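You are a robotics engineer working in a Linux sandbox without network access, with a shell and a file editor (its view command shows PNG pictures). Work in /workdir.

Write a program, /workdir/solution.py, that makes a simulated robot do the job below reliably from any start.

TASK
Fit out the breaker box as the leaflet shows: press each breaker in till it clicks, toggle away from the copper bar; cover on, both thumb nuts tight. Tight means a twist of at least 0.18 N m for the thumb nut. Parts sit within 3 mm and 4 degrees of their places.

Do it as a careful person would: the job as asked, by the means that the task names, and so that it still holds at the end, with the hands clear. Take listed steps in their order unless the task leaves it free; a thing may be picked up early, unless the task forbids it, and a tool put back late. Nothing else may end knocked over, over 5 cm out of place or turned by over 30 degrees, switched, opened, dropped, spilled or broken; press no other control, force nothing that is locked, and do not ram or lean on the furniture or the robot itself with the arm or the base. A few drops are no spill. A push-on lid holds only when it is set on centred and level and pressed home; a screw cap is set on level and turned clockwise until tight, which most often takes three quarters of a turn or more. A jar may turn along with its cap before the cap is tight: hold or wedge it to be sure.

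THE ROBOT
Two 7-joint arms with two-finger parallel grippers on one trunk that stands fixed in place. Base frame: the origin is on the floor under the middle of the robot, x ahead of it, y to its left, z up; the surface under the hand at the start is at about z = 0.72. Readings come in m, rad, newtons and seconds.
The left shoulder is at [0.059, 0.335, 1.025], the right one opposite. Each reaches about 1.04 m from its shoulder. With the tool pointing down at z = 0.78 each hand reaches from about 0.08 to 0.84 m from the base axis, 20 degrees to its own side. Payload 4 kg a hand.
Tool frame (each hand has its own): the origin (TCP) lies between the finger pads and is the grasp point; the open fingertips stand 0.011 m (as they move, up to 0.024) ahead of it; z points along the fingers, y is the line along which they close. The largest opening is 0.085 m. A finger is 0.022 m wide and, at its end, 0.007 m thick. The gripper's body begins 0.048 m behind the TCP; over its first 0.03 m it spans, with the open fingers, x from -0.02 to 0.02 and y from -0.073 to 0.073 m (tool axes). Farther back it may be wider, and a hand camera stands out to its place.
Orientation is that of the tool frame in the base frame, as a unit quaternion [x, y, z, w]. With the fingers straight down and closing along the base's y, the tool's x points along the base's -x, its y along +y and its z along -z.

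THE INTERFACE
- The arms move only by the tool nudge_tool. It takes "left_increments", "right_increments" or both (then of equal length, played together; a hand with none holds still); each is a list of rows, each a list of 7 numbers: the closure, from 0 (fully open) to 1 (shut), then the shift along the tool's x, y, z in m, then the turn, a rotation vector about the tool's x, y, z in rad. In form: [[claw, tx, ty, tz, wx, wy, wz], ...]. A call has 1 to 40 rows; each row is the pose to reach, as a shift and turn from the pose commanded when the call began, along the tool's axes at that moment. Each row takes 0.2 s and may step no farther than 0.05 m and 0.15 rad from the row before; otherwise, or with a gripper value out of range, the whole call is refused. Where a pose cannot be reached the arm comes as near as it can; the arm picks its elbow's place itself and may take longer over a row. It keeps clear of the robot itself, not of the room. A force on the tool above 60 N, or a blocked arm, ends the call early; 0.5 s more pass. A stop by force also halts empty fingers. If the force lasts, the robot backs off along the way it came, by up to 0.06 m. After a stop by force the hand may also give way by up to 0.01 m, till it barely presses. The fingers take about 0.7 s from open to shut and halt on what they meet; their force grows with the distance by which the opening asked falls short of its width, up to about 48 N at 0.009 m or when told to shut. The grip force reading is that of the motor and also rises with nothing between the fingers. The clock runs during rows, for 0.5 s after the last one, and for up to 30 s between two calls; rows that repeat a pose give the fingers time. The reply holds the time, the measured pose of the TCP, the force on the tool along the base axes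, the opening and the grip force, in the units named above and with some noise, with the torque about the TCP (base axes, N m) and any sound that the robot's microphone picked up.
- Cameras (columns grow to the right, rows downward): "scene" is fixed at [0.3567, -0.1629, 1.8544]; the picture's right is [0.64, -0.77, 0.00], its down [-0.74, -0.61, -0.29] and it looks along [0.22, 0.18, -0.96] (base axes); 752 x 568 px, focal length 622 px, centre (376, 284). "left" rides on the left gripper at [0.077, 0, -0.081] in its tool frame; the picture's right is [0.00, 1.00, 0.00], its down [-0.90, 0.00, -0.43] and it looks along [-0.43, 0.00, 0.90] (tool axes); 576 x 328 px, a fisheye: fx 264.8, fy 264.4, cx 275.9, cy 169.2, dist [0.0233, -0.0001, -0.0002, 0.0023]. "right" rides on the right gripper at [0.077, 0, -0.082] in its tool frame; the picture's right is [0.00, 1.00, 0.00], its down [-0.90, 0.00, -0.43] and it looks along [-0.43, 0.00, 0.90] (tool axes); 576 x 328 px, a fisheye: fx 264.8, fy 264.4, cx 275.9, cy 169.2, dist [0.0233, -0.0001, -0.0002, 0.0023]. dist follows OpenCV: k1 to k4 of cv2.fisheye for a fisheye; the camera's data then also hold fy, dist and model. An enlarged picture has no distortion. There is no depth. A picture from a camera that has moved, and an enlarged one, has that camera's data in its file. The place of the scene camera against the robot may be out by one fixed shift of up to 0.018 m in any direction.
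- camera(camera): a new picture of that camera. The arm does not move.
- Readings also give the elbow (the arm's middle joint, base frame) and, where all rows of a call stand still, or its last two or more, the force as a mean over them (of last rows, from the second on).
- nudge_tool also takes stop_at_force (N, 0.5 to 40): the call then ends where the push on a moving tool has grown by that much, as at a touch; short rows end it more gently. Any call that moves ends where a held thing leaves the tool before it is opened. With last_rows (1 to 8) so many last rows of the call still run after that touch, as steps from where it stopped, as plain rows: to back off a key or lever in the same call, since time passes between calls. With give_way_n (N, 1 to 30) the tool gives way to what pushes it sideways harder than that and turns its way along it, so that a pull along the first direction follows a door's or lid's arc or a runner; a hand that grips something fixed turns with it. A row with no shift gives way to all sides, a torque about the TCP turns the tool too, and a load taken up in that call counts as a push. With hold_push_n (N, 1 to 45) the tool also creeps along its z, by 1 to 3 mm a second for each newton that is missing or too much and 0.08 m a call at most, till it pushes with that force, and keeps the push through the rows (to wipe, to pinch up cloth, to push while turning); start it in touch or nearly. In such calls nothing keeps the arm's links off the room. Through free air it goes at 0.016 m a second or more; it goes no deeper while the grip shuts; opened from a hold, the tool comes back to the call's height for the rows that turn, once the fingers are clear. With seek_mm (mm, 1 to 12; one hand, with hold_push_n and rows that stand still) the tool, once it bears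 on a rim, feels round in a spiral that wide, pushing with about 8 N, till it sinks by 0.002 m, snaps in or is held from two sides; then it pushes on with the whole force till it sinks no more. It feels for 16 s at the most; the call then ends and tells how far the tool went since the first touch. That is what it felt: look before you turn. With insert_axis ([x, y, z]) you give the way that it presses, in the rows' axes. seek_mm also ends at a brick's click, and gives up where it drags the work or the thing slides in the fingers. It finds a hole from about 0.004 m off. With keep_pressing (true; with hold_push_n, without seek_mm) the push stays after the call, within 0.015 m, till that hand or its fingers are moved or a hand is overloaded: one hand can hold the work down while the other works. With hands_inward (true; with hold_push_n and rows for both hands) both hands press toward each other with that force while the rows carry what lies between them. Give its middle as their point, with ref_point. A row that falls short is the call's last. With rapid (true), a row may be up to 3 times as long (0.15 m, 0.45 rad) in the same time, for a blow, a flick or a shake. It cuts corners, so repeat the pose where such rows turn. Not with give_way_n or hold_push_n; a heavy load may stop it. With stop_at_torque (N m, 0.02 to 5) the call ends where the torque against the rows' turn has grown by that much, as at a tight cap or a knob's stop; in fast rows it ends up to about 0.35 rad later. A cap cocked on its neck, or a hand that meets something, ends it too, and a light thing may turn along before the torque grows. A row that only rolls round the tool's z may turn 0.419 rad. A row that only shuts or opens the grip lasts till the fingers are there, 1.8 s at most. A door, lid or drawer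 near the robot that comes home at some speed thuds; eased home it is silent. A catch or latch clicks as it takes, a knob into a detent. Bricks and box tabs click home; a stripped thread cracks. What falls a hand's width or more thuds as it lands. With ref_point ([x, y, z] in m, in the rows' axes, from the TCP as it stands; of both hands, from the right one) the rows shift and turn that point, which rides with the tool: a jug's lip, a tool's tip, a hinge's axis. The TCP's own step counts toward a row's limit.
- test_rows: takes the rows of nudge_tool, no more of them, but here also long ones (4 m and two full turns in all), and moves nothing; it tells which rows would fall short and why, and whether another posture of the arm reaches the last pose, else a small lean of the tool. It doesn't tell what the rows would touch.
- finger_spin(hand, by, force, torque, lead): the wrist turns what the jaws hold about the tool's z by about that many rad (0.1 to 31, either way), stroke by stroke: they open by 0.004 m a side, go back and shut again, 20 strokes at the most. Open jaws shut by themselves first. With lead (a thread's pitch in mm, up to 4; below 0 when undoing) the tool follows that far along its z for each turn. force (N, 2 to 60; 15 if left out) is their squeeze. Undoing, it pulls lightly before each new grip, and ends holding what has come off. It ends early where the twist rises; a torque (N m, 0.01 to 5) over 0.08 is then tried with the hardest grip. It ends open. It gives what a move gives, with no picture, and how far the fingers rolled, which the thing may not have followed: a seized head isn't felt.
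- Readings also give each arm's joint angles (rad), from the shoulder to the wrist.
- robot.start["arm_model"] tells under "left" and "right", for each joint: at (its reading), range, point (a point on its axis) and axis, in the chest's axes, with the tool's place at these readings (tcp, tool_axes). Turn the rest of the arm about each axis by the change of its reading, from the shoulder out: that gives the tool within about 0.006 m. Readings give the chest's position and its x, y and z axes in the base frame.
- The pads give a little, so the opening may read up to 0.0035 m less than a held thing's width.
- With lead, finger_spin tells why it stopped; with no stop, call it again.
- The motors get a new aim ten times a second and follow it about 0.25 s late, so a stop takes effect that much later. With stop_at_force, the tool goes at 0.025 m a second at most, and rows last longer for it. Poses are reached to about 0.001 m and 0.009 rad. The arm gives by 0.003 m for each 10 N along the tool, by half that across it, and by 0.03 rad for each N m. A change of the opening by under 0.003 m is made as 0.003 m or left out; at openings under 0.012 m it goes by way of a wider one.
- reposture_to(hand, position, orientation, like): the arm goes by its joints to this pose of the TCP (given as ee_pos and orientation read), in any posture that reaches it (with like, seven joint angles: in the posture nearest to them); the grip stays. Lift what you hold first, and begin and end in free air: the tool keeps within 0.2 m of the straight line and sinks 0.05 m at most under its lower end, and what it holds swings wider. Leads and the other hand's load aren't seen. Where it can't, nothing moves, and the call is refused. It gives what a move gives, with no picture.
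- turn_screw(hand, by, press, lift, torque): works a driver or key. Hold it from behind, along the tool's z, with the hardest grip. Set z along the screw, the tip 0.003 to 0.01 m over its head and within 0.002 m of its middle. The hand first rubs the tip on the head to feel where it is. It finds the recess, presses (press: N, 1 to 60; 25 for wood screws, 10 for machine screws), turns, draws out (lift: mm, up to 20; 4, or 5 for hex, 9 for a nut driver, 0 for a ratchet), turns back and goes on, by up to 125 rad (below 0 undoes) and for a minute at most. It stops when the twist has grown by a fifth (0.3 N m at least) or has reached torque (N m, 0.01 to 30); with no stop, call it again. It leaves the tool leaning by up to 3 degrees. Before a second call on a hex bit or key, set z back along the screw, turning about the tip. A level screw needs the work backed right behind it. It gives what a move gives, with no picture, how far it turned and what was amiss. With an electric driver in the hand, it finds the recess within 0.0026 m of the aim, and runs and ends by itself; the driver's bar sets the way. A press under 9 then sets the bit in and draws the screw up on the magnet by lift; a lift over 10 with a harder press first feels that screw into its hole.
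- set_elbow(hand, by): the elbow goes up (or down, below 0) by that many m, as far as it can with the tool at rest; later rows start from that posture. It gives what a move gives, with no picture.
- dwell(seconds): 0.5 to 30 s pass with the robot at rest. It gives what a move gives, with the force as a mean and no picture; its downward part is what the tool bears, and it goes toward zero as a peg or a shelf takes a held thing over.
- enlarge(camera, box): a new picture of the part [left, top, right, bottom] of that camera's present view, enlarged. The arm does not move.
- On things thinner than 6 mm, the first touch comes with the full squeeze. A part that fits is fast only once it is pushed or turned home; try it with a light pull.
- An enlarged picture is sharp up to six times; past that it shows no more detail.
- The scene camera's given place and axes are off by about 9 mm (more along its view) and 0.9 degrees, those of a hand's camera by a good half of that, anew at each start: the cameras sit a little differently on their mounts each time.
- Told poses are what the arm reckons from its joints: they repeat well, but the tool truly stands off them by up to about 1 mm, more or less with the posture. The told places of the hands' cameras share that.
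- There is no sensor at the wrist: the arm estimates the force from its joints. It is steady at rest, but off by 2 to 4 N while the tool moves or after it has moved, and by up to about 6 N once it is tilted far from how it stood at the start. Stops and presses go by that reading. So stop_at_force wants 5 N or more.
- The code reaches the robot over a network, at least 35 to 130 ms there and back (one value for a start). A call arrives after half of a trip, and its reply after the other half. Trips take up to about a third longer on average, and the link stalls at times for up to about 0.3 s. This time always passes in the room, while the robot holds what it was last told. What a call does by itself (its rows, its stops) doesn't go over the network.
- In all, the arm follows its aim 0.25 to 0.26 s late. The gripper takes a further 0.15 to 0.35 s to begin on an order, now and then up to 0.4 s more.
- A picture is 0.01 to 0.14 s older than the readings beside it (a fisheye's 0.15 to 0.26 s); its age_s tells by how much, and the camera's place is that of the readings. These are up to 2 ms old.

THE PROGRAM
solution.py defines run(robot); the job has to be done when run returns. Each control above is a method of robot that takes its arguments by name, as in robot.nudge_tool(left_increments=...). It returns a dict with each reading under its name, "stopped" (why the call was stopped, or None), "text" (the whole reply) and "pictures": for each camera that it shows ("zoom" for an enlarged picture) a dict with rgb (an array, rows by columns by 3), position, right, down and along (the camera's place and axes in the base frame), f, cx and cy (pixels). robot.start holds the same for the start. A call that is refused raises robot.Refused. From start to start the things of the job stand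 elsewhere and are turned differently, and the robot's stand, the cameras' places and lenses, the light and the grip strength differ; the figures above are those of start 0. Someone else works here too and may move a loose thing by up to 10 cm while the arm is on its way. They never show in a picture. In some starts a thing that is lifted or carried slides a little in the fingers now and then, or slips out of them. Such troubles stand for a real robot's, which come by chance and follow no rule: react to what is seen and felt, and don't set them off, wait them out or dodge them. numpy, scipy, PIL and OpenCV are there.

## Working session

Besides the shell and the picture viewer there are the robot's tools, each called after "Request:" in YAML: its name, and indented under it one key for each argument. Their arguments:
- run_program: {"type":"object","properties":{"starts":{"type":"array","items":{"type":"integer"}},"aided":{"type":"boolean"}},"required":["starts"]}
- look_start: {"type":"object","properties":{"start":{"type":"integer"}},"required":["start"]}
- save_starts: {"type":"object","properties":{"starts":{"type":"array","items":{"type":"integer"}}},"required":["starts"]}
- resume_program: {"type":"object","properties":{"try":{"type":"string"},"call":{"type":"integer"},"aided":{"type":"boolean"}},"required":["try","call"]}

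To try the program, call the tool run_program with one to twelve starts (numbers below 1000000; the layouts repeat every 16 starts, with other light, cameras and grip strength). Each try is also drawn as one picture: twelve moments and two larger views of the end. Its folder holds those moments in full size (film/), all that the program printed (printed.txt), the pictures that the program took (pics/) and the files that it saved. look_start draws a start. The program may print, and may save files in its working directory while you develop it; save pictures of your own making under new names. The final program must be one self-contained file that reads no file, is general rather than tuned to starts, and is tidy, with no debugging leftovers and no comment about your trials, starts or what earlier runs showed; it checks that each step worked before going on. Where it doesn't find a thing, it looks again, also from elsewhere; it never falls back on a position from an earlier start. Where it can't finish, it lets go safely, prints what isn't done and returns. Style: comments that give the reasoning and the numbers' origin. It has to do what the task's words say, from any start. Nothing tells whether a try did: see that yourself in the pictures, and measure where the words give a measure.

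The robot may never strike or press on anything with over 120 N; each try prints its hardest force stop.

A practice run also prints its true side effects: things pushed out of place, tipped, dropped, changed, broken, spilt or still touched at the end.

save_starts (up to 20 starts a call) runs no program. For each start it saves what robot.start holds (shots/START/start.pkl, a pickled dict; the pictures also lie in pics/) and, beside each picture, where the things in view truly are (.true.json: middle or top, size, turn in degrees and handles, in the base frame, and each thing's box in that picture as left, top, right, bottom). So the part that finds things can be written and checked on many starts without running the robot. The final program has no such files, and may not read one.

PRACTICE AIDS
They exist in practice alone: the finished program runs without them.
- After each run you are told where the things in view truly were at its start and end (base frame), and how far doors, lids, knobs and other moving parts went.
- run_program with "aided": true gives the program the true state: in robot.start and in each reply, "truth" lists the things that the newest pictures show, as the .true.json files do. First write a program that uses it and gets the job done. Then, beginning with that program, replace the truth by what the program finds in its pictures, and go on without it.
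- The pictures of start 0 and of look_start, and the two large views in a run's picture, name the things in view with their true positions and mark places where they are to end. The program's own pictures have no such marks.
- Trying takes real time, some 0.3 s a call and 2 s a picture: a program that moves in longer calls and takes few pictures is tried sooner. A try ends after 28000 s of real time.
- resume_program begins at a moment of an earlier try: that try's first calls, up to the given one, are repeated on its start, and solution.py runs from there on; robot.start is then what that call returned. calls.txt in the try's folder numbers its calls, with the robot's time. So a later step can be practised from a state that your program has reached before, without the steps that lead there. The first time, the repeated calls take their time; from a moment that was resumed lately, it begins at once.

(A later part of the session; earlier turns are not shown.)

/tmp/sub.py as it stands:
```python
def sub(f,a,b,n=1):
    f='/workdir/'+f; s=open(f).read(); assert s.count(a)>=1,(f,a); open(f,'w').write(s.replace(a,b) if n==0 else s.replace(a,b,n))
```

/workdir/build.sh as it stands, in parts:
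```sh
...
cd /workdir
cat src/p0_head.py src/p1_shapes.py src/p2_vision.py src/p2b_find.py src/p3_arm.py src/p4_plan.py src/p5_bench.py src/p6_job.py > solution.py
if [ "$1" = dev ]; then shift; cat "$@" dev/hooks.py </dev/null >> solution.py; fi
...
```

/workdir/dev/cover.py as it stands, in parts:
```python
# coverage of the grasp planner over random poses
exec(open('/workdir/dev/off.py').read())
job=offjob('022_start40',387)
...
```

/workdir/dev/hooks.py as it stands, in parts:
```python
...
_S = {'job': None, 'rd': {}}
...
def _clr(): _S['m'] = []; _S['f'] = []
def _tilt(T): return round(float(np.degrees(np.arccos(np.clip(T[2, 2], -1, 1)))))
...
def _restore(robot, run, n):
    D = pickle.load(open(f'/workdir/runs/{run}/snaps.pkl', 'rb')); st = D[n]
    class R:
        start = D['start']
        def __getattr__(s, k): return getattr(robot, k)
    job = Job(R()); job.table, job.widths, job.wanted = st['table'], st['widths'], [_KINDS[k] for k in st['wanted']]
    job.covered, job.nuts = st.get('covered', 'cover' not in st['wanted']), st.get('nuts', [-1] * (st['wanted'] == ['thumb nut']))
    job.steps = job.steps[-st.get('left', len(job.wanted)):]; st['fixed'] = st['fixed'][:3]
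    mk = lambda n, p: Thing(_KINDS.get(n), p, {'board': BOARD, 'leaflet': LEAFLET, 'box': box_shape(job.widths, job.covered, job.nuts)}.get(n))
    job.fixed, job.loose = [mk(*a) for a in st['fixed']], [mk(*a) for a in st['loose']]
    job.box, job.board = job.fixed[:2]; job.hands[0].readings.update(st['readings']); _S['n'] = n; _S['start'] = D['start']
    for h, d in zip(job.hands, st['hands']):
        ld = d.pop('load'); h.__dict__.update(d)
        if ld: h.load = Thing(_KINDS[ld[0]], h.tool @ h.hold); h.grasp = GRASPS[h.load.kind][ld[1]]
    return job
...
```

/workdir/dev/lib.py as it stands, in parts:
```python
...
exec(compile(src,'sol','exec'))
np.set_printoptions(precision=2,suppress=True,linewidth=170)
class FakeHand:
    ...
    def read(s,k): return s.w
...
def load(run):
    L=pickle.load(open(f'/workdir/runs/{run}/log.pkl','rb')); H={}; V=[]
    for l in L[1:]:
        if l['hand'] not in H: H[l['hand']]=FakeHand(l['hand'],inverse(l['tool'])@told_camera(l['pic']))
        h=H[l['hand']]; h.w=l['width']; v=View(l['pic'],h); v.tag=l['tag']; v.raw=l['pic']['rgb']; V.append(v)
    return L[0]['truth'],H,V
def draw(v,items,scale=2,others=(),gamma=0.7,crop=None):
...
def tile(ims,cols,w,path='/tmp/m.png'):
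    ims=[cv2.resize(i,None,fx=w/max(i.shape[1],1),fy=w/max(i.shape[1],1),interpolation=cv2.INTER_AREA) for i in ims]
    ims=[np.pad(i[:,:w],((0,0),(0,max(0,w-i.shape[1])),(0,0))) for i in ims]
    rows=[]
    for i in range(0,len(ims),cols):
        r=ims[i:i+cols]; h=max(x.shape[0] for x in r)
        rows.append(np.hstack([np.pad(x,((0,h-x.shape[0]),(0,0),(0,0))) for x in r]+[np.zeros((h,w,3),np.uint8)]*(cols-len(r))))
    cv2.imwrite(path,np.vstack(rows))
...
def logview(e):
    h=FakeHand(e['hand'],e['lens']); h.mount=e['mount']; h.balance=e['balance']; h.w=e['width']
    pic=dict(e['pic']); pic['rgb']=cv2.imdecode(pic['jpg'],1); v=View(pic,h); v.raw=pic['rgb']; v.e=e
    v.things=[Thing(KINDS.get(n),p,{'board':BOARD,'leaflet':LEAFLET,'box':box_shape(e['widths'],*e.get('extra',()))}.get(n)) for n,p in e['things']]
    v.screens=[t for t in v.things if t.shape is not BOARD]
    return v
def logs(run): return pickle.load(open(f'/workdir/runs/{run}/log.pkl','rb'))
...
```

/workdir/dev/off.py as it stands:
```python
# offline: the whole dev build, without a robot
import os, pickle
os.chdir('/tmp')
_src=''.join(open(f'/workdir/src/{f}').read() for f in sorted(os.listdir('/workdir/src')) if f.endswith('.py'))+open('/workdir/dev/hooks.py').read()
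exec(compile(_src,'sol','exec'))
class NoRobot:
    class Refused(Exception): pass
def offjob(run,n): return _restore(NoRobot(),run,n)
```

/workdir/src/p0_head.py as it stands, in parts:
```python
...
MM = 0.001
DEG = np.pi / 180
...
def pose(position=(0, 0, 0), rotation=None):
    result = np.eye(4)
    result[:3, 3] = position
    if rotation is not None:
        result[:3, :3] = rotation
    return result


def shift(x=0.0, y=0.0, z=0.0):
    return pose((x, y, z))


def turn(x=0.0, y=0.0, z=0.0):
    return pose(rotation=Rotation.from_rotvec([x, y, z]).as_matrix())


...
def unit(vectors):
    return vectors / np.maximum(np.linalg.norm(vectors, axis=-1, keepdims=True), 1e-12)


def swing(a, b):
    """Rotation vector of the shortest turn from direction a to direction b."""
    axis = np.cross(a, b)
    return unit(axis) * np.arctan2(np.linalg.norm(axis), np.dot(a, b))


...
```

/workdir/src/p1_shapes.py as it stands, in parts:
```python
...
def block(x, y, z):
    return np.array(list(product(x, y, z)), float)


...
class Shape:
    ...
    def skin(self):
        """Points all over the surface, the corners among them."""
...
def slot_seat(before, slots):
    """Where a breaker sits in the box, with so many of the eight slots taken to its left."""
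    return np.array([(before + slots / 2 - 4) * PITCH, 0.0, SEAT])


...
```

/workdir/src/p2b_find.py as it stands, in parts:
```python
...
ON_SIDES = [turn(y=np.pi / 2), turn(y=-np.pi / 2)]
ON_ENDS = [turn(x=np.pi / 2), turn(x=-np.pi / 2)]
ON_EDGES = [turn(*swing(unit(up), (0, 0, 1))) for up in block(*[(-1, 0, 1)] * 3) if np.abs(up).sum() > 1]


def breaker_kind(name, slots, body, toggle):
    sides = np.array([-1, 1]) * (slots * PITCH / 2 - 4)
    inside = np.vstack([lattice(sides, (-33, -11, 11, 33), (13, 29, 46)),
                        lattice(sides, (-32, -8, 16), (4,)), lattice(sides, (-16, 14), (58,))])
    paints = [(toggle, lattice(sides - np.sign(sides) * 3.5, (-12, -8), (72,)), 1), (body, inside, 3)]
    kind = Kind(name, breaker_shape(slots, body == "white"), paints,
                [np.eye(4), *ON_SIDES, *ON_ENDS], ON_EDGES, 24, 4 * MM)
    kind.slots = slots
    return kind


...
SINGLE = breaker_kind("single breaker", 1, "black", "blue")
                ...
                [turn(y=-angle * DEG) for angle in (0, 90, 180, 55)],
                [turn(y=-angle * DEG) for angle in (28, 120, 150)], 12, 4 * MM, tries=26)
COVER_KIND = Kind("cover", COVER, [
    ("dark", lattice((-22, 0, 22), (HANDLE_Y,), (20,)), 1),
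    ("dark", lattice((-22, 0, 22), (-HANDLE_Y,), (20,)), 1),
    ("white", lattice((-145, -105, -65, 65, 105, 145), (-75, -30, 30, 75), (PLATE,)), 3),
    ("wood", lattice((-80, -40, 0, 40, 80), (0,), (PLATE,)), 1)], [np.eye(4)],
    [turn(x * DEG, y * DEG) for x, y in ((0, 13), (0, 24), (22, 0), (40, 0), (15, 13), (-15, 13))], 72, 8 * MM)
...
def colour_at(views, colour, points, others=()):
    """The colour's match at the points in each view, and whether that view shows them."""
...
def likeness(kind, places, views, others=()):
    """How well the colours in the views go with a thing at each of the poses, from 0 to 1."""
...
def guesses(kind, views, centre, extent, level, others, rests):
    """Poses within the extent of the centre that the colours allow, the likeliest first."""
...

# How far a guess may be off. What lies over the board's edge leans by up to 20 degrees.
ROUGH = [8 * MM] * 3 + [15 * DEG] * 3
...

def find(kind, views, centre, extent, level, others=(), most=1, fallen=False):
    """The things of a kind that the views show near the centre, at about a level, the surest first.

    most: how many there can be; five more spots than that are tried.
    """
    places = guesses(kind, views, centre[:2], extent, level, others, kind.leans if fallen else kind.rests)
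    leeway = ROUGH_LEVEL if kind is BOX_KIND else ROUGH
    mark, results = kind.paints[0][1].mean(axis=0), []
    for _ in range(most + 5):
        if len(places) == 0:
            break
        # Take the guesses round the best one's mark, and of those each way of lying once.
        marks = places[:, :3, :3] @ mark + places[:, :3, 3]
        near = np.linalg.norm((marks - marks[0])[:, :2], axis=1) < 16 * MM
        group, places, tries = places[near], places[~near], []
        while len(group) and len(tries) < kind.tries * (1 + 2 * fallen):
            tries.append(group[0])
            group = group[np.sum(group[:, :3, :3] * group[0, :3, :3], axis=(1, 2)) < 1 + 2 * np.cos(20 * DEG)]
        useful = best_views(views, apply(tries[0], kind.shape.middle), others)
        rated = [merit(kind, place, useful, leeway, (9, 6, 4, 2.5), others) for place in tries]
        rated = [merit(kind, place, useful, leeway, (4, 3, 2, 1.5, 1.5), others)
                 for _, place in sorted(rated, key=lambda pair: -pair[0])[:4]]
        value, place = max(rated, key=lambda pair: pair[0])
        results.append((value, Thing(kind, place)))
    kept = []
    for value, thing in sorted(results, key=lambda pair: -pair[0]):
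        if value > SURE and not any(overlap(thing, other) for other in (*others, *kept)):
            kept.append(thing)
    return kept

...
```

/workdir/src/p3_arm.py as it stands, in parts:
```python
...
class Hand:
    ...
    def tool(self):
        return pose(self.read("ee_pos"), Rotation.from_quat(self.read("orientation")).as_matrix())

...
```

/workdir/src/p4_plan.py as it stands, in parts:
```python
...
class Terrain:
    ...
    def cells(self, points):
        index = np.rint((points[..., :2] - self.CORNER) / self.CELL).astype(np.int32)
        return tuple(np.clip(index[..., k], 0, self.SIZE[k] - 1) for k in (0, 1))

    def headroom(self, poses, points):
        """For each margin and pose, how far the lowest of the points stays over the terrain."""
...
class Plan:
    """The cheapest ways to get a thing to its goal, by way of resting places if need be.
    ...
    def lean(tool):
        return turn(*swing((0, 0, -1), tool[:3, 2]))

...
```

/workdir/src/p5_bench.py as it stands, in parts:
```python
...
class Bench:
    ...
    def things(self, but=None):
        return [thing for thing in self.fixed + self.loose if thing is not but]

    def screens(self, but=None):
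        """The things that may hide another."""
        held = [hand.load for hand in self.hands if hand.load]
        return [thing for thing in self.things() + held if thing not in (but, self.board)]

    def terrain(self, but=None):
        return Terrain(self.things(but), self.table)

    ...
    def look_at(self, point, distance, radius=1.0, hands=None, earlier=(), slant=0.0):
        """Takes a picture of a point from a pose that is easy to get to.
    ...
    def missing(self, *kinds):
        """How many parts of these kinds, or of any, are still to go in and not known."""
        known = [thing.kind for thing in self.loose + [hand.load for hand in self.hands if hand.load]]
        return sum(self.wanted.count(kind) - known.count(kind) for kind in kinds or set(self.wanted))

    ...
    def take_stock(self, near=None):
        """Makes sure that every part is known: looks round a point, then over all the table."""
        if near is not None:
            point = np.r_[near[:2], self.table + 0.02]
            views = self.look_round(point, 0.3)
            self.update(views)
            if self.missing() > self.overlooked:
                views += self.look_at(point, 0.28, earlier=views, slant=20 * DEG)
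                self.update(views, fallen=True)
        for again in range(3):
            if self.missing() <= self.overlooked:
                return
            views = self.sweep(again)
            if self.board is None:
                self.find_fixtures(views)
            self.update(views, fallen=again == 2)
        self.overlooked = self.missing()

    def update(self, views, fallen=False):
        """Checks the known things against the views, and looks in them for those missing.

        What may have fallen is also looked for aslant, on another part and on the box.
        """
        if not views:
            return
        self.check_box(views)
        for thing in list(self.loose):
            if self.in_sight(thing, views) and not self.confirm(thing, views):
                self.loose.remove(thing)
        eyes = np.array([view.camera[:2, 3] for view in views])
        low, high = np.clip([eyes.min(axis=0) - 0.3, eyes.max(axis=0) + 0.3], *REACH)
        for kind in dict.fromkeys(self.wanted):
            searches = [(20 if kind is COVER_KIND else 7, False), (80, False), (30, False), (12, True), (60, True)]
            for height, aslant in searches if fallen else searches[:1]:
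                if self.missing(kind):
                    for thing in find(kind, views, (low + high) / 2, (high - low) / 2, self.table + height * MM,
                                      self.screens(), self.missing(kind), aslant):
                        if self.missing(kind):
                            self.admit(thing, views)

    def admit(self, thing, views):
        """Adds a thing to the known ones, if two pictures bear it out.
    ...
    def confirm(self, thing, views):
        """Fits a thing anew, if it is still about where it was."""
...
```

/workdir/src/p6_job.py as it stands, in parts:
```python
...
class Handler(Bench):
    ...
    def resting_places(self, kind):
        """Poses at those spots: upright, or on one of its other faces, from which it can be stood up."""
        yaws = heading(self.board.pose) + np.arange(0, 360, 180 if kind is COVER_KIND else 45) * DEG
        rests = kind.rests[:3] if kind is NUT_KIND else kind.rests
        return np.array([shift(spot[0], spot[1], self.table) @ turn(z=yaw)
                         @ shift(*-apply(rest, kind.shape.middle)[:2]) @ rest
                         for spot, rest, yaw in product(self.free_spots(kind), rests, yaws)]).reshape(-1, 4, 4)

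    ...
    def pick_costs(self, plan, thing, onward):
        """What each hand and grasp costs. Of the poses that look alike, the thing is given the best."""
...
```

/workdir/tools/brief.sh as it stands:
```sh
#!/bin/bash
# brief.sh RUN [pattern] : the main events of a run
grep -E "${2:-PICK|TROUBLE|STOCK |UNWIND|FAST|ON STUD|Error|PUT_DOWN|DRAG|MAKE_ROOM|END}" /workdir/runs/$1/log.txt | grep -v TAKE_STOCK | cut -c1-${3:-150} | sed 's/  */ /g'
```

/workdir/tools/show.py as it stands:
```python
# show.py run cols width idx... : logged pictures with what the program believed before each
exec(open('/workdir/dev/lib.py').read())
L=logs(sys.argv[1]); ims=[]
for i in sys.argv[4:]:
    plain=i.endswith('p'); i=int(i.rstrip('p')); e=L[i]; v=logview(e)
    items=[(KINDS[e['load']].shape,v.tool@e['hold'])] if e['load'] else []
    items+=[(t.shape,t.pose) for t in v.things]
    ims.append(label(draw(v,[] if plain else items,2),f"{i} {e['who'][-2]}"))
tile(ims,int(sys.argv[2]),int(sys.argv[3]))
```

```bash
cd /workdir && grep -v " pic " runs/028_start33/log.txt | awk '$1>470' | cut -c1-190 | sed 's/  */ /g' | head -40
```

```text
 473.3 confirm single breaker True 0.93 2 [0.93, 0.93] [-0.3 0.1 1. -0. -0. -0.1]
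 476.9 #231 nudge_ l {'stop_at_force': 8} p [383.6 -79.9 820.1] F [0.5 1. 0.3] w 54.0 
 478.8 #232 nudge_ l {'stop_at_force': 8} p [384.4 -80.3 796. ] F [ 1. 0.5 -0.4] w 54.0 
 482.6 #234 nudge_ l {'stop_at_force': 20} p [384.8 -81.1 830.8] F [ 0.8 -1.1 -1.4] w 40.0 
 482.6 hold True 0.98 0.98 1 [-0.1 0. 0.5 -0. 0. 0.1]
 486.5 hold True 0.83 0.83 1 [0.1 0. 3.7 0. 0.1 0.1]
 486.5 box True 0.9 0.9 5 [ 0.4 -0.7 -0. -0. ]
 486.5 SNAP 237 fetched
 490.3 #238 nudge_ l {'stop_at_force': 8} p [594.3 64.6 838.4] F [-0.1 -0.5 -1.7] w 40.0 
 490.3 lower -> -0.8 in box [14.7 -0.2 28. -0. 0.1 0.1]
 490.3 hold True 0.97 0.97 1 [ 0. -0. 3.7 0. 0.2 0.2]
 490.3 box True 0.86 0.86 5 [0.5 0.3 0. 0.1]
 491.6 #240 nudge_ l {'stop_at_force': 10} p [594.7 66.1 833.3] F [-0.1 -0.1 -0.3] w 40.0 
 491.6 lower -> 0.0 in box [12.5 0.5 22.8 0.5 0.3 -0.1]
 493.1 #241 nudge_ l {'stop_at_force': 6} p [594.6 66. 825. ] F [0.3 1. 1.2] w 40.0 row 2 (left hand): TOUCH
 493.1 lower -> 2.7 in box [12.5 0.3 14.5 0.4 0.4 -0.1]
 495.3 #242 nudge_ l {'hold_push_n': 14} p [595.1 66.1 824.8] F [-3.2 2.2 12.2] w 40.0 
 497.5 #243 nudge_ l {'hold_push_n': 22} p [595.2 66.1 824.5] F [-5.7 3.1 20.2] w 40.0 
 499.8 #244 nudge_ l {'hold_push_n': 30} p [594.8 66.8 823.6] F [-8.9 5.1 28.8] w 40.0 {'heard': 'snap'} 
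 502.4 #245 nudge_ l {'hold_push_n': 2} p [594.7 66.8 823.6] F [1.4 0.6 1.4] w 40.0 
 506.8 SNAP 247 the ground-fault breaker in place 5
 506.8 FIT_BREAKER 53.6
 506.8 PICK left ground-fault breaker [540.3 531.7 743.2] tilt 80 width 74 final False fwd [-1. -0. -0.] tooltilt 13
 513.4 confirm ground-fault breaker True 0.87 1 [0.87] [-0.6 0.1 -1.9 0.7 1.2 0.3]
 517.8 #251 nudge_ l {'stop_at_force': 8} p [545.7 545.9 773.4] F [0.4 1.1 0.5] w 85.3 
 519.7 #252 nudge_ l {'stop_at_force': 8} p [546.7 540.1 747.1] F [1.7 0.2 0.2] w 85.3 
 523.8 #254 nudge_ l {'stop_at_force': 20} p [546.5 539.7 782.3] F [ 1.9 -1.3 -0.8] w 74.0 
 523.8 hold True 0.82 0.82 1 [-1.2 0.1 1.1 0. -0.2 -0. ]
 523.8 SET_ASIDE 55.8
 525.7 #256 nudge_ l {} p [515.4 409.5 783.8] F [ 1.3 -0.9 1.3] w 29.2 row 5 (left hand): the held thing left the tool
 526.9 TROUBLE in mind_load ('the ground-fault breaker slipped in the left hand',) [507.7 404.7 777.3]
 526.9 FREE_HANDS 55.9
 533.1 #258 nudge_ l {'stop_at_force': 20} p [514.9 409.3 919.4] F [ 0.2 -1.4 0.9] w 0.0 
 533.1 TAKE_STOCK 55.9
 540.3 box True 0.68 0.68 5 [-0.1 0.3 -0. -0.1]
 540.3 confirm single breaker True 0.92 1 [0.92] [-0.7 -0.6 -0.4 -0. -1.1 0.3]
 540.3 confirm thumb nut True 0.88 80 [0.88, 0.85] [ 0.8 1.6 -1. 0. 0. -0.1]
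 540.3 confirm ground-fault breaker True 0.91 2 [0.91, 0.83] [ 0.1 0. 0. 0. -0. -0. ]
 540.3 STOCK [('sin', [458, 256, 739], 100), ('sin', [739, 490, 745], 90), ('cov', [594, -261, 753], 0), ('thu', [734, -72, 738], 2), ('thu', [765, -210, 740], 0), ('gro', [529, 468, 743],
 540.3 SNAP 262 the ground-fault breaker in place 5
```

```bash
cd /workdir && tools/brief.sh 028_start37 "PICK|TROUBLE|STOCK |UNWIND|PUT_DOWN|DRAG|MAKE" 200 | sed 's/ground-fault breaker/GF/; s/ breaker//; s/width //; s/final //' | awk '$1>200 && $1<560' | cut -c1-200
```

```text
 237.3 PICK left single [617.7 420.6 744.7] tilt 90 40 False fwd [-0.8 -0. -0.6] tooltilt 35
 269.6 PICK left single [384.3 -60.4 756.7] tilt 0 40 True fwd [ 0. 0. -1.] tooltilt 0
 305.2 PICK left single [ 384.3 -240.4 756.7] tilt 0 40 True fwd [ 0. 0. -1.] tooltilt 0
 319.4 TROUBLE in mind_load ('the single slipped in the left hand',) [ 385.3 -241.7 790.8]
 329.6 STOCK [('gro', [519, 286, 745], 90), ('sin', [501, 364, 745], 90), ('sin', [462, 167, 741], 78), ('sin', [686, 198, 745], 90), ('cov', [595, -360, 754], 0), ('thu', [796, -380, 741], 0), ('th
 329.6 PICK left single [ 393.7 -248.2 756.7] tilt 0 40 True fwd [ 0. 0. -1.] tooltilt 0
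 355.1 TROUBLE in mind_load ('the single slipped in the left hand',) [595.2 -6. 867.7]
 362.1 STOCK [('gro', [519, 286, 745], 90), ('sin', [501, 364, 745], 90), ('sin', [461, 168, 739], 78), ('sin', [686, 198, 745], 90), ('cov', [596, -359, 753], 0), ('thu', [796, -380, 741], 0), ('th
 374.4 STOCK {'fallen': True} [('gro', [519, 286, 745], 90), ('sin', [501, 364, 745], 90), ('sin', [461, 168, 739], 78), ('sin', [686, 198, 745], 90), ('cov', [596, -359, 753], 0), ('thu', [796, -380
 428.6 STOCK {'fallen': False} [('gro', [520, 286, 745], 90), ('sin', [501, 364, 744], 90), ('sin', [461, 168, 739], 78), ('sin', [687, 198, 745], 90), ('cov', [595, -360, 754], 0), ('thu', [797, -38
 490.6 STOCK {'fallen': False} [('gro', [519, 286, 746], 90), ('sin', [501, 364, 745], 90), ('sin', [462, 167, 741], 78), ('sin', [687, 198, 744], 90), ('cov', [595, -360, 754], 0), ('thu', [796, -38
```

```bash
cd /workdir && grep -v " pic " runs/028_start33/log.txt | awk '$1>540.2' | cut -c1-170 | sed 's/  */ /g' | grep -v "confirm\|STOCK" | head -32; grep -n " pic " runs/028_start37/log.txt | awk '$2>350 && $2<380' | cut -c1-50
```

```text
 540.3 box True 0.68 0.68 5 [-0.1 0.3 -0. -0.1]
 540.3 SNAP 262 the ground-fault breaker in place 5
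 540.3 FIT_BREAKER 57.6
 540.3 PICK right ground-fault breaker [529.2 468. 743.4] tilt 90 width 40 final False fwd [-0.7 -0. -0.7] tooltilt 45
 561.5 #268 nudge_ r {'stop_at_force': 8} p [485.6 431.4 775.3] F [-2.9 -0.1 2.4] w 54.0 
 563.4 #269 nudge_ r {'stop_at_force': 8} p [499. 441.9 758.7] F [-2.2 -1. 1.4] w 54.0 
 567.5 #271 nudge_ r {'stop_at_force': 20} p [498.9 441.2 794.6] F [-0.3 1.6 0.3] w 40.0 
 567.5 hold True 1.0 1.0 1 [ 1.2 -0.1 1.3 0. -0.4 -0.1]
 567.5 SET_ASIDE 59.8
 567.5 UNWIND right [498.9 441.2 794.6] [1.094, 1.297, -0.246, 0.714, 1.026, 0.602, 2.025]
 574.7 TROUBLE in unwind ('reposture_to was refused: it found no way there; nothing moved',) False
 574.7 FREE_HANDS 60.0
 574.7 hold True 0.97 0.97 1 [ 1.6 -0.2 1.7 -0.2 -3. 0. ]
 574.7 SET_ASIDE 60.1
 582.3 UNWIND right [ 423.2 -159.4 913.6] [-0.737, 0.672, -1.054, 2.025, 3.079, -0.635, 3.04]
 584.2 TROUBLE in unwind ('reposture_to was refused: it found no way there; nothing moved',) False
 584.2 FREE_HANDS 60.2
 584.2 hold True 0.96 0.96 1 [ 0.9 -0.2 1.7 -0.1 -0.4 -0.1]
 584.2 SET_ASIDE 60.3
 586.5 UNWIND right [ 421.1 -152.9 997.2] [-0.829, 0.569, -1.22, 1.878, 3.056, -0.897, 3.061]
 588.2 TROUBLE in unwind ('reposture_to was refused: it found no way there; nothing moved',) False
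 588.2 FREE_HANDS 60.4
 588.2 hold True 0.95 0.95 1 [ 1. -0.1 1.6 -0.1 -0.4 -0.1]
 588.2 SET_ASIDE 60.4
 590.3 UNWIND right [ 420.1 -150.8 1000.4] [-0.82, 0.569, -1.222, 1.866, 3.058, -0.913, 3.065]
 591.9 TROUBLE in unwind ('reposture_to was refused: it found no way there; nothing moved',) False
 591.9 FREE_HANDS 60.6
 591.9 hold True 0.95 0.95 1 [ 1. -0.1 1.6 -0.1 -0.4 -0.2]
 591.9 SET_ASIDE 60.6
 594.0 UNWIND right [ 419. -148.2 1001.6] [-0.813, 0.567, -1.223, 1.862, 3.06, -0.916, 3.065]
 595.7 TROUBLE in unwind ('reposture_to was refused: it found no way there; nothing moved',) False
 595.7 FREE_HANDS 60.7
178:  359.7 #174 pic 42 l look_at look_round
179:  362.1 #176 pic 43 l look_at look_round
185:  374.4 #179 pic 44 l look_at take_stock
```

```bash
cd /workdir && grep -n "SNAP\|UNWIND" runs/028_start33/log.txt | tail -22 | head -6; sed -n '270,284p' runs/028_start33/calls.txt; python3 tools/show.py 028_start37 3 560 42 43 44
```

```text
171:  348.6 SNAP 169 the single breaker in place 4
210:  445.5 SNAP 216 fetched
227:  463.4 SNAP 225 the single breaker in place 4
240:  486.5 SNAP 237 fetched
254:  506.8 SNAP 247 the ground-fault breaker in place 5
277:  540.3 SNAP 262 the ground-fault breaker in place 5
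270 565.2 s nudge_tool
271 567.5 s nudge_tool
272 567.6 s enlarge
273 569.4 s nudge_tool
274 574.7 s nudge_tool
275 575.0 s enlarge
276 580.6 s nudge_tool
277 581.5 s nudge_tool
278 582.3 s nudge_tool
279 583.3 s nudge_tool
280 584.2 s nudge_tool
281 584.5 s enlarge
282 585.6 s nudge_tool
283 586.5 s nudge_tool
284 587.3 s nudge_tool
```

View /tmp/m.png

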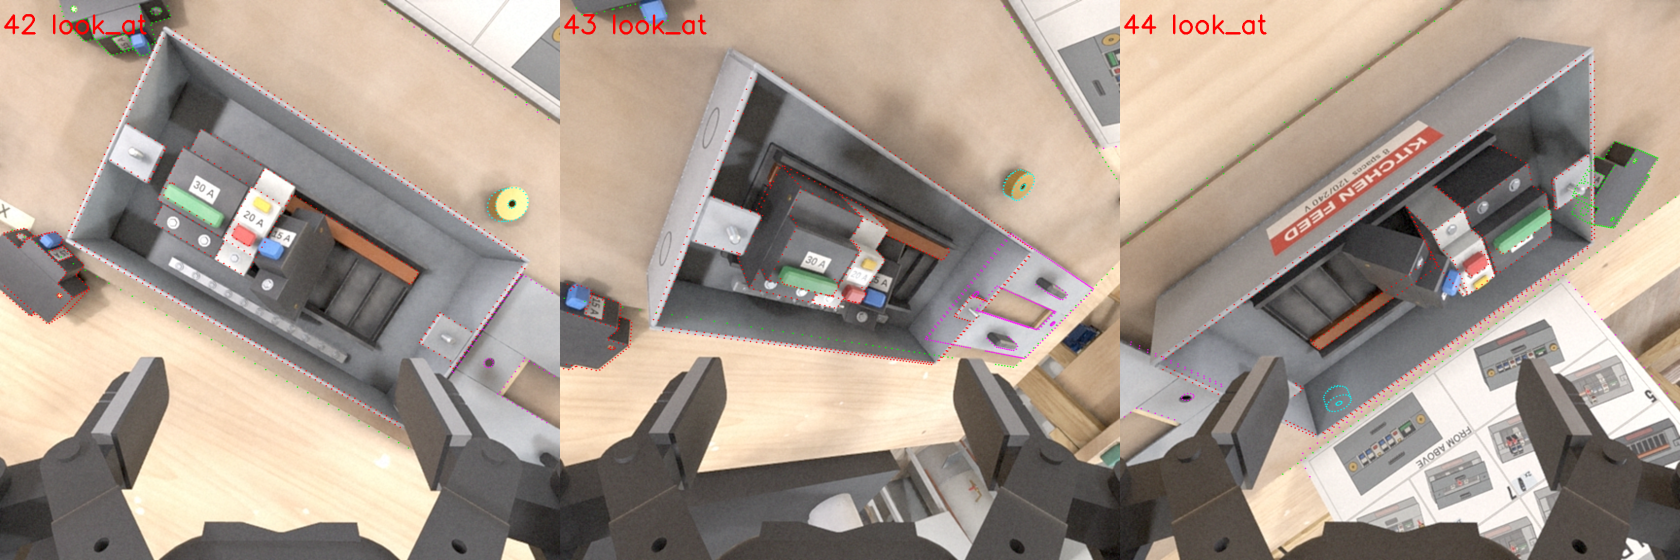

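```bash
cd /workdir && cat > /tmp/e5.py <<'E'
exec(open('/tmp/sub.py').read())
f='src/p2b_find.py'
sub(f,'''ON_EDGES = [turn(*swing(unit(up), (0, 0, 1))) for up in block(*[(-1, 0, 1)] * 3) if np.abs(up).sum() > 1]
''','''ANY_WAY_UP = [turn(*swing(unit(up), (0, 0, 1))) if up[:2].any() else turn(x=np.pi * (up[2] < 0))
              for up in block(*[(-1, -0.4, 0, 0.4, 1)] * 3) if np.abs(up).max() == 1]
''')
sub(f,"[np.eye(4), *ON_SIDES, *ON_ENDS], ON_EDGES, 24, 4 * MM)","[np.eye(4), *ON_SIDES, *ON_ENDS], ANY_WAY_UP, 24, 4 * MM)")
sub(f,"[turn(y=-angle * DEG) for angle in (28, 120, 150)], 12","[turn(y=-angle * DEG) for angle in range(0, 181, 18)], 12")
sub(f,'''# How far a guess may be off.''','''def tumbled_guesses(kind, views, centre, extent, terrain, others):
    """Poses in which a thing may have come to lie on others, the likeliest first.

    Two views have to agree on where its mark is. It is turned every way about that, and
    has to touch what lies under it, give or take the 8 mm that a guess may be off.
    """
    colour, points, _ = kind.paints[0]
    axes = [np.arange(c - e, c + e, kind.grain) for c, e in zip(centre, extent)]
    ground = np.stack(np.meshgrid(*axes, [0.0]), axis=-1).reshape(-1, 3)
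    ground[:, 2] = terrain.heights[terrain.cells(ground)]
    layers = (ground + (0, 0, height) for height in np.arange(kind.grain, 2 * kind.shape.radius, kind.grain))
    grid = np.vstack([layer[colour_at(views, colour, layer)[0].sum(axis=0) > 1.2] for layer in layers])
    values, seen = colour_at(views, colour, grid, others)
    votes = values.sum(axis=0) - 0.3 * seen.sum(axis=0)
    grid, votes = grid[votes > 0.7], votes[votes > 0.7]
    turns = np.array([turn(z=yaw) @ pose(rotation=lean[:3, :3]) @ shift(*-points.mean(axis=0))
                      for yaw in np.linspace(0, 2 * np.pi, kind.yaws, endpoint=False) for lean in kind.leans])
    found = [np.empty((0, 4, 4))]
    while len(grid) and len(found) <= 8:
        distances = np.linalg.norm(grid - grid[votes.argmax()], axis=1)
        places = shift(*grid[(distances < 20 * MM) & (votes > votes.max() - 0.4)].mean(axis=0)) @ turns
        places = places[np.abs(terrain.headroom(places, kind.shape.skin[::5])[0] + 2 * MM) < 10 * MM]
        scores = likeness(kind, places, views)
        found.append(places[np.argsort(-scores)[:np.sum(scores > 0.5)]])
        grid, votes = grid[distances > 25 * MM], votes[distances > 25 * MM]
    return np.vstack(found)


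# How far a guess may be off.''')
sub(f,'''def find(kind, views, centre, extent, level, others=(), most=1, fallen=False):
    """The things of a kind that the views show near the centre, at about a level, the surest first.

    most: how many there can be; five more spots than that are tried.
    """
    places = guesses(kind, views, centre[:2], extent, level, others, kind.leans if fallen else kind.rests)
    leeway''','''def find(kind, views, centre, extent, level, others=(), most=1):
    """The things of a kind that the views show at rest near the centre, at about a level."""
    return sift(kind, guesses(kind, views, centre[:2], extent, level, others, kind.rests), views, others, most, kind.tries)


def sift(kind, places, views, others, most, patience):
    """The things that the views show at about some of these poses, the surest first.

    most: how many there can be; five more spots than that are tried, with so many poses each.
    """
    leeway''')
sub(f,"len(tries) < kind.tries * (1 + 2 * fallen):","len(tries) < patience:")
sub(f,"sorted(rated, key=lambda pair: -pair[0])[:4]]","sorted(rated, key=lambda pair: -pair[0])[:4 + patience // 30]]")
f='src/p5_bench.py'
sub(f,'''            searches = [(20 if kind is COVER_KIND else 7, False), (80, False), (30, False), (12, True), (60, True)]
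            for height, aslant in searches if fallen else searches[:1]:
                if self.missing(kind):
                    for thing in find(kind, views, (low + high) / 2, (high - low) / 2, self.table + height * MM,
                                      self.screens(), self.missing(kind), aslant):
                        if self.missing(kind):
                            self.admit(thing, views)
''','''            for search in self.searches(kind, views, (low + high) / 2, (high - low) / 2)[:None if fallen else 1]:
                for thing in search() if self.missing(kind) else ():
                    if self.missing(kind):
                        self.admit(thing, views)

    def searches(self, kind, views, centre, extent):
        """Ways to look for a kind of part: at rest on the table or the board, then wherever it may have fallen."""
        def at(height, ways):
            places = guesses(kind, views, centre, extent, self.table + height * MM, self.screens(), ways)
            return sift(kind, places, views, self.screens(), self.missing(kind), kind.tries * (1 + 2 * (ways is kind.leans)))

        def anyhow():
            places = tumbled_guesses(kind, views, centre, extent, self.terrain(), self.screens())
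            return sift(kind, places, views, self.screens(), self.missing(kind), 200)

        if kind is COVER_KIND:             # too flat to lie any way; it may lie on the box or lean on it
            return [partial(at, *search) for search in ((20, kind.rests), (90, kind.rests), (12, kind.leans), (70, kind.leans))]
        return [partial(at, 7, kind.rests), anyhow]
''')
sub(f,'''            if self.missing() > self.overlooked:
                views += self.look_at(point, 0.28''','''            if self.missing():
                views += self.look_at(point, 0.28''')
E
python3 /tmp/e5.py; cat > /tmp/t23.py <<'E'
exec(open('/workdir/dev/off.py').read())
_lib=open('/workdir/dev/lib.py').read(); exec(_lib[_lib.index('np.set_print'):])
run='028_start37'
S=pickle.load(open(f'/workdir/runs/{run}/snaps.pkl','rb')); n=max(k for k in S if k!='start' and k<174)
job=offjob(run,n); L=logs(run); vs=[logview(L[i]) for i in (42,43,44)]
job.fixed=vs[2].things[:3]; job.box,job.board=job.fixed[:2]; job.loose=vs[2].things[3:]
t0=time.time(); P=tumbled_guesses(SINGLE,vs,np.array([.6,0]),np.array([.3,.3]),job.terrain(),job.screens()); print(len(P),time.time()-t0)
mk=P[:,:3,:3]@SINGLE.paints[0][1].mean(0)+P[:,:3,3]; print(np.unique((mk*1e3).round(),axis=0,return_counts=True))
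_clr(); F=sift(SINGLE,P,vs,job.screens(),1,200); print(time.time()-t0,sorted(_S['m'])[::-1][:12],[(t.middle*1e3,_tilt(t.pose)) for t in F])
th=F[0]; job.loose.append(th); print(job.confirm(th,vs),_S['m'][0],th.middle*1e3,_tilt(th.pose))
tile([draw(v,[(th.shape,th.pose)],3,job.screens(th),crop=120) for v in vs],3,450)
seat=shift(*slot_seat(3,1)*MM); plan=Plan(job.hands,job.terrain(),SINGLE,job.box.pose@seat,job.resting_places(SINGLE))
c=job.pick_costs(plan,th,np.minimum(plan.onward,25)); print([(h,plan.grasps[g].width,plan.grasps[g].tool[:3,2].round(1),c[h,g].round(1)) for h,g in zip(*np.nonzero(np.isfinite(c)))])
E
python3 /tmp/t23.py
```

```text
1118 0.5960342884063721
(array([[498., 165., 757.],
       [588.,  -2., 814.],
       [670., 167., 757.]]), array([310, 802,   6]))
10.59280514717102 [0.49, 0.48, 0.47, 0.47, 0.47, 0.47, 0.47, 0.45, 0.45, 0.45, 0.44, 0.44] []Traceback (most recent call last):
  File "/tmp/t23.py", line 10, in <module>
    th=F[0]; job.loose.append(th); print(job.confirm(th,vs),_S['m'][0],th.middle*1e3,_tilt(th.pose))
       ~^^^
IndexError: list index out of range
```

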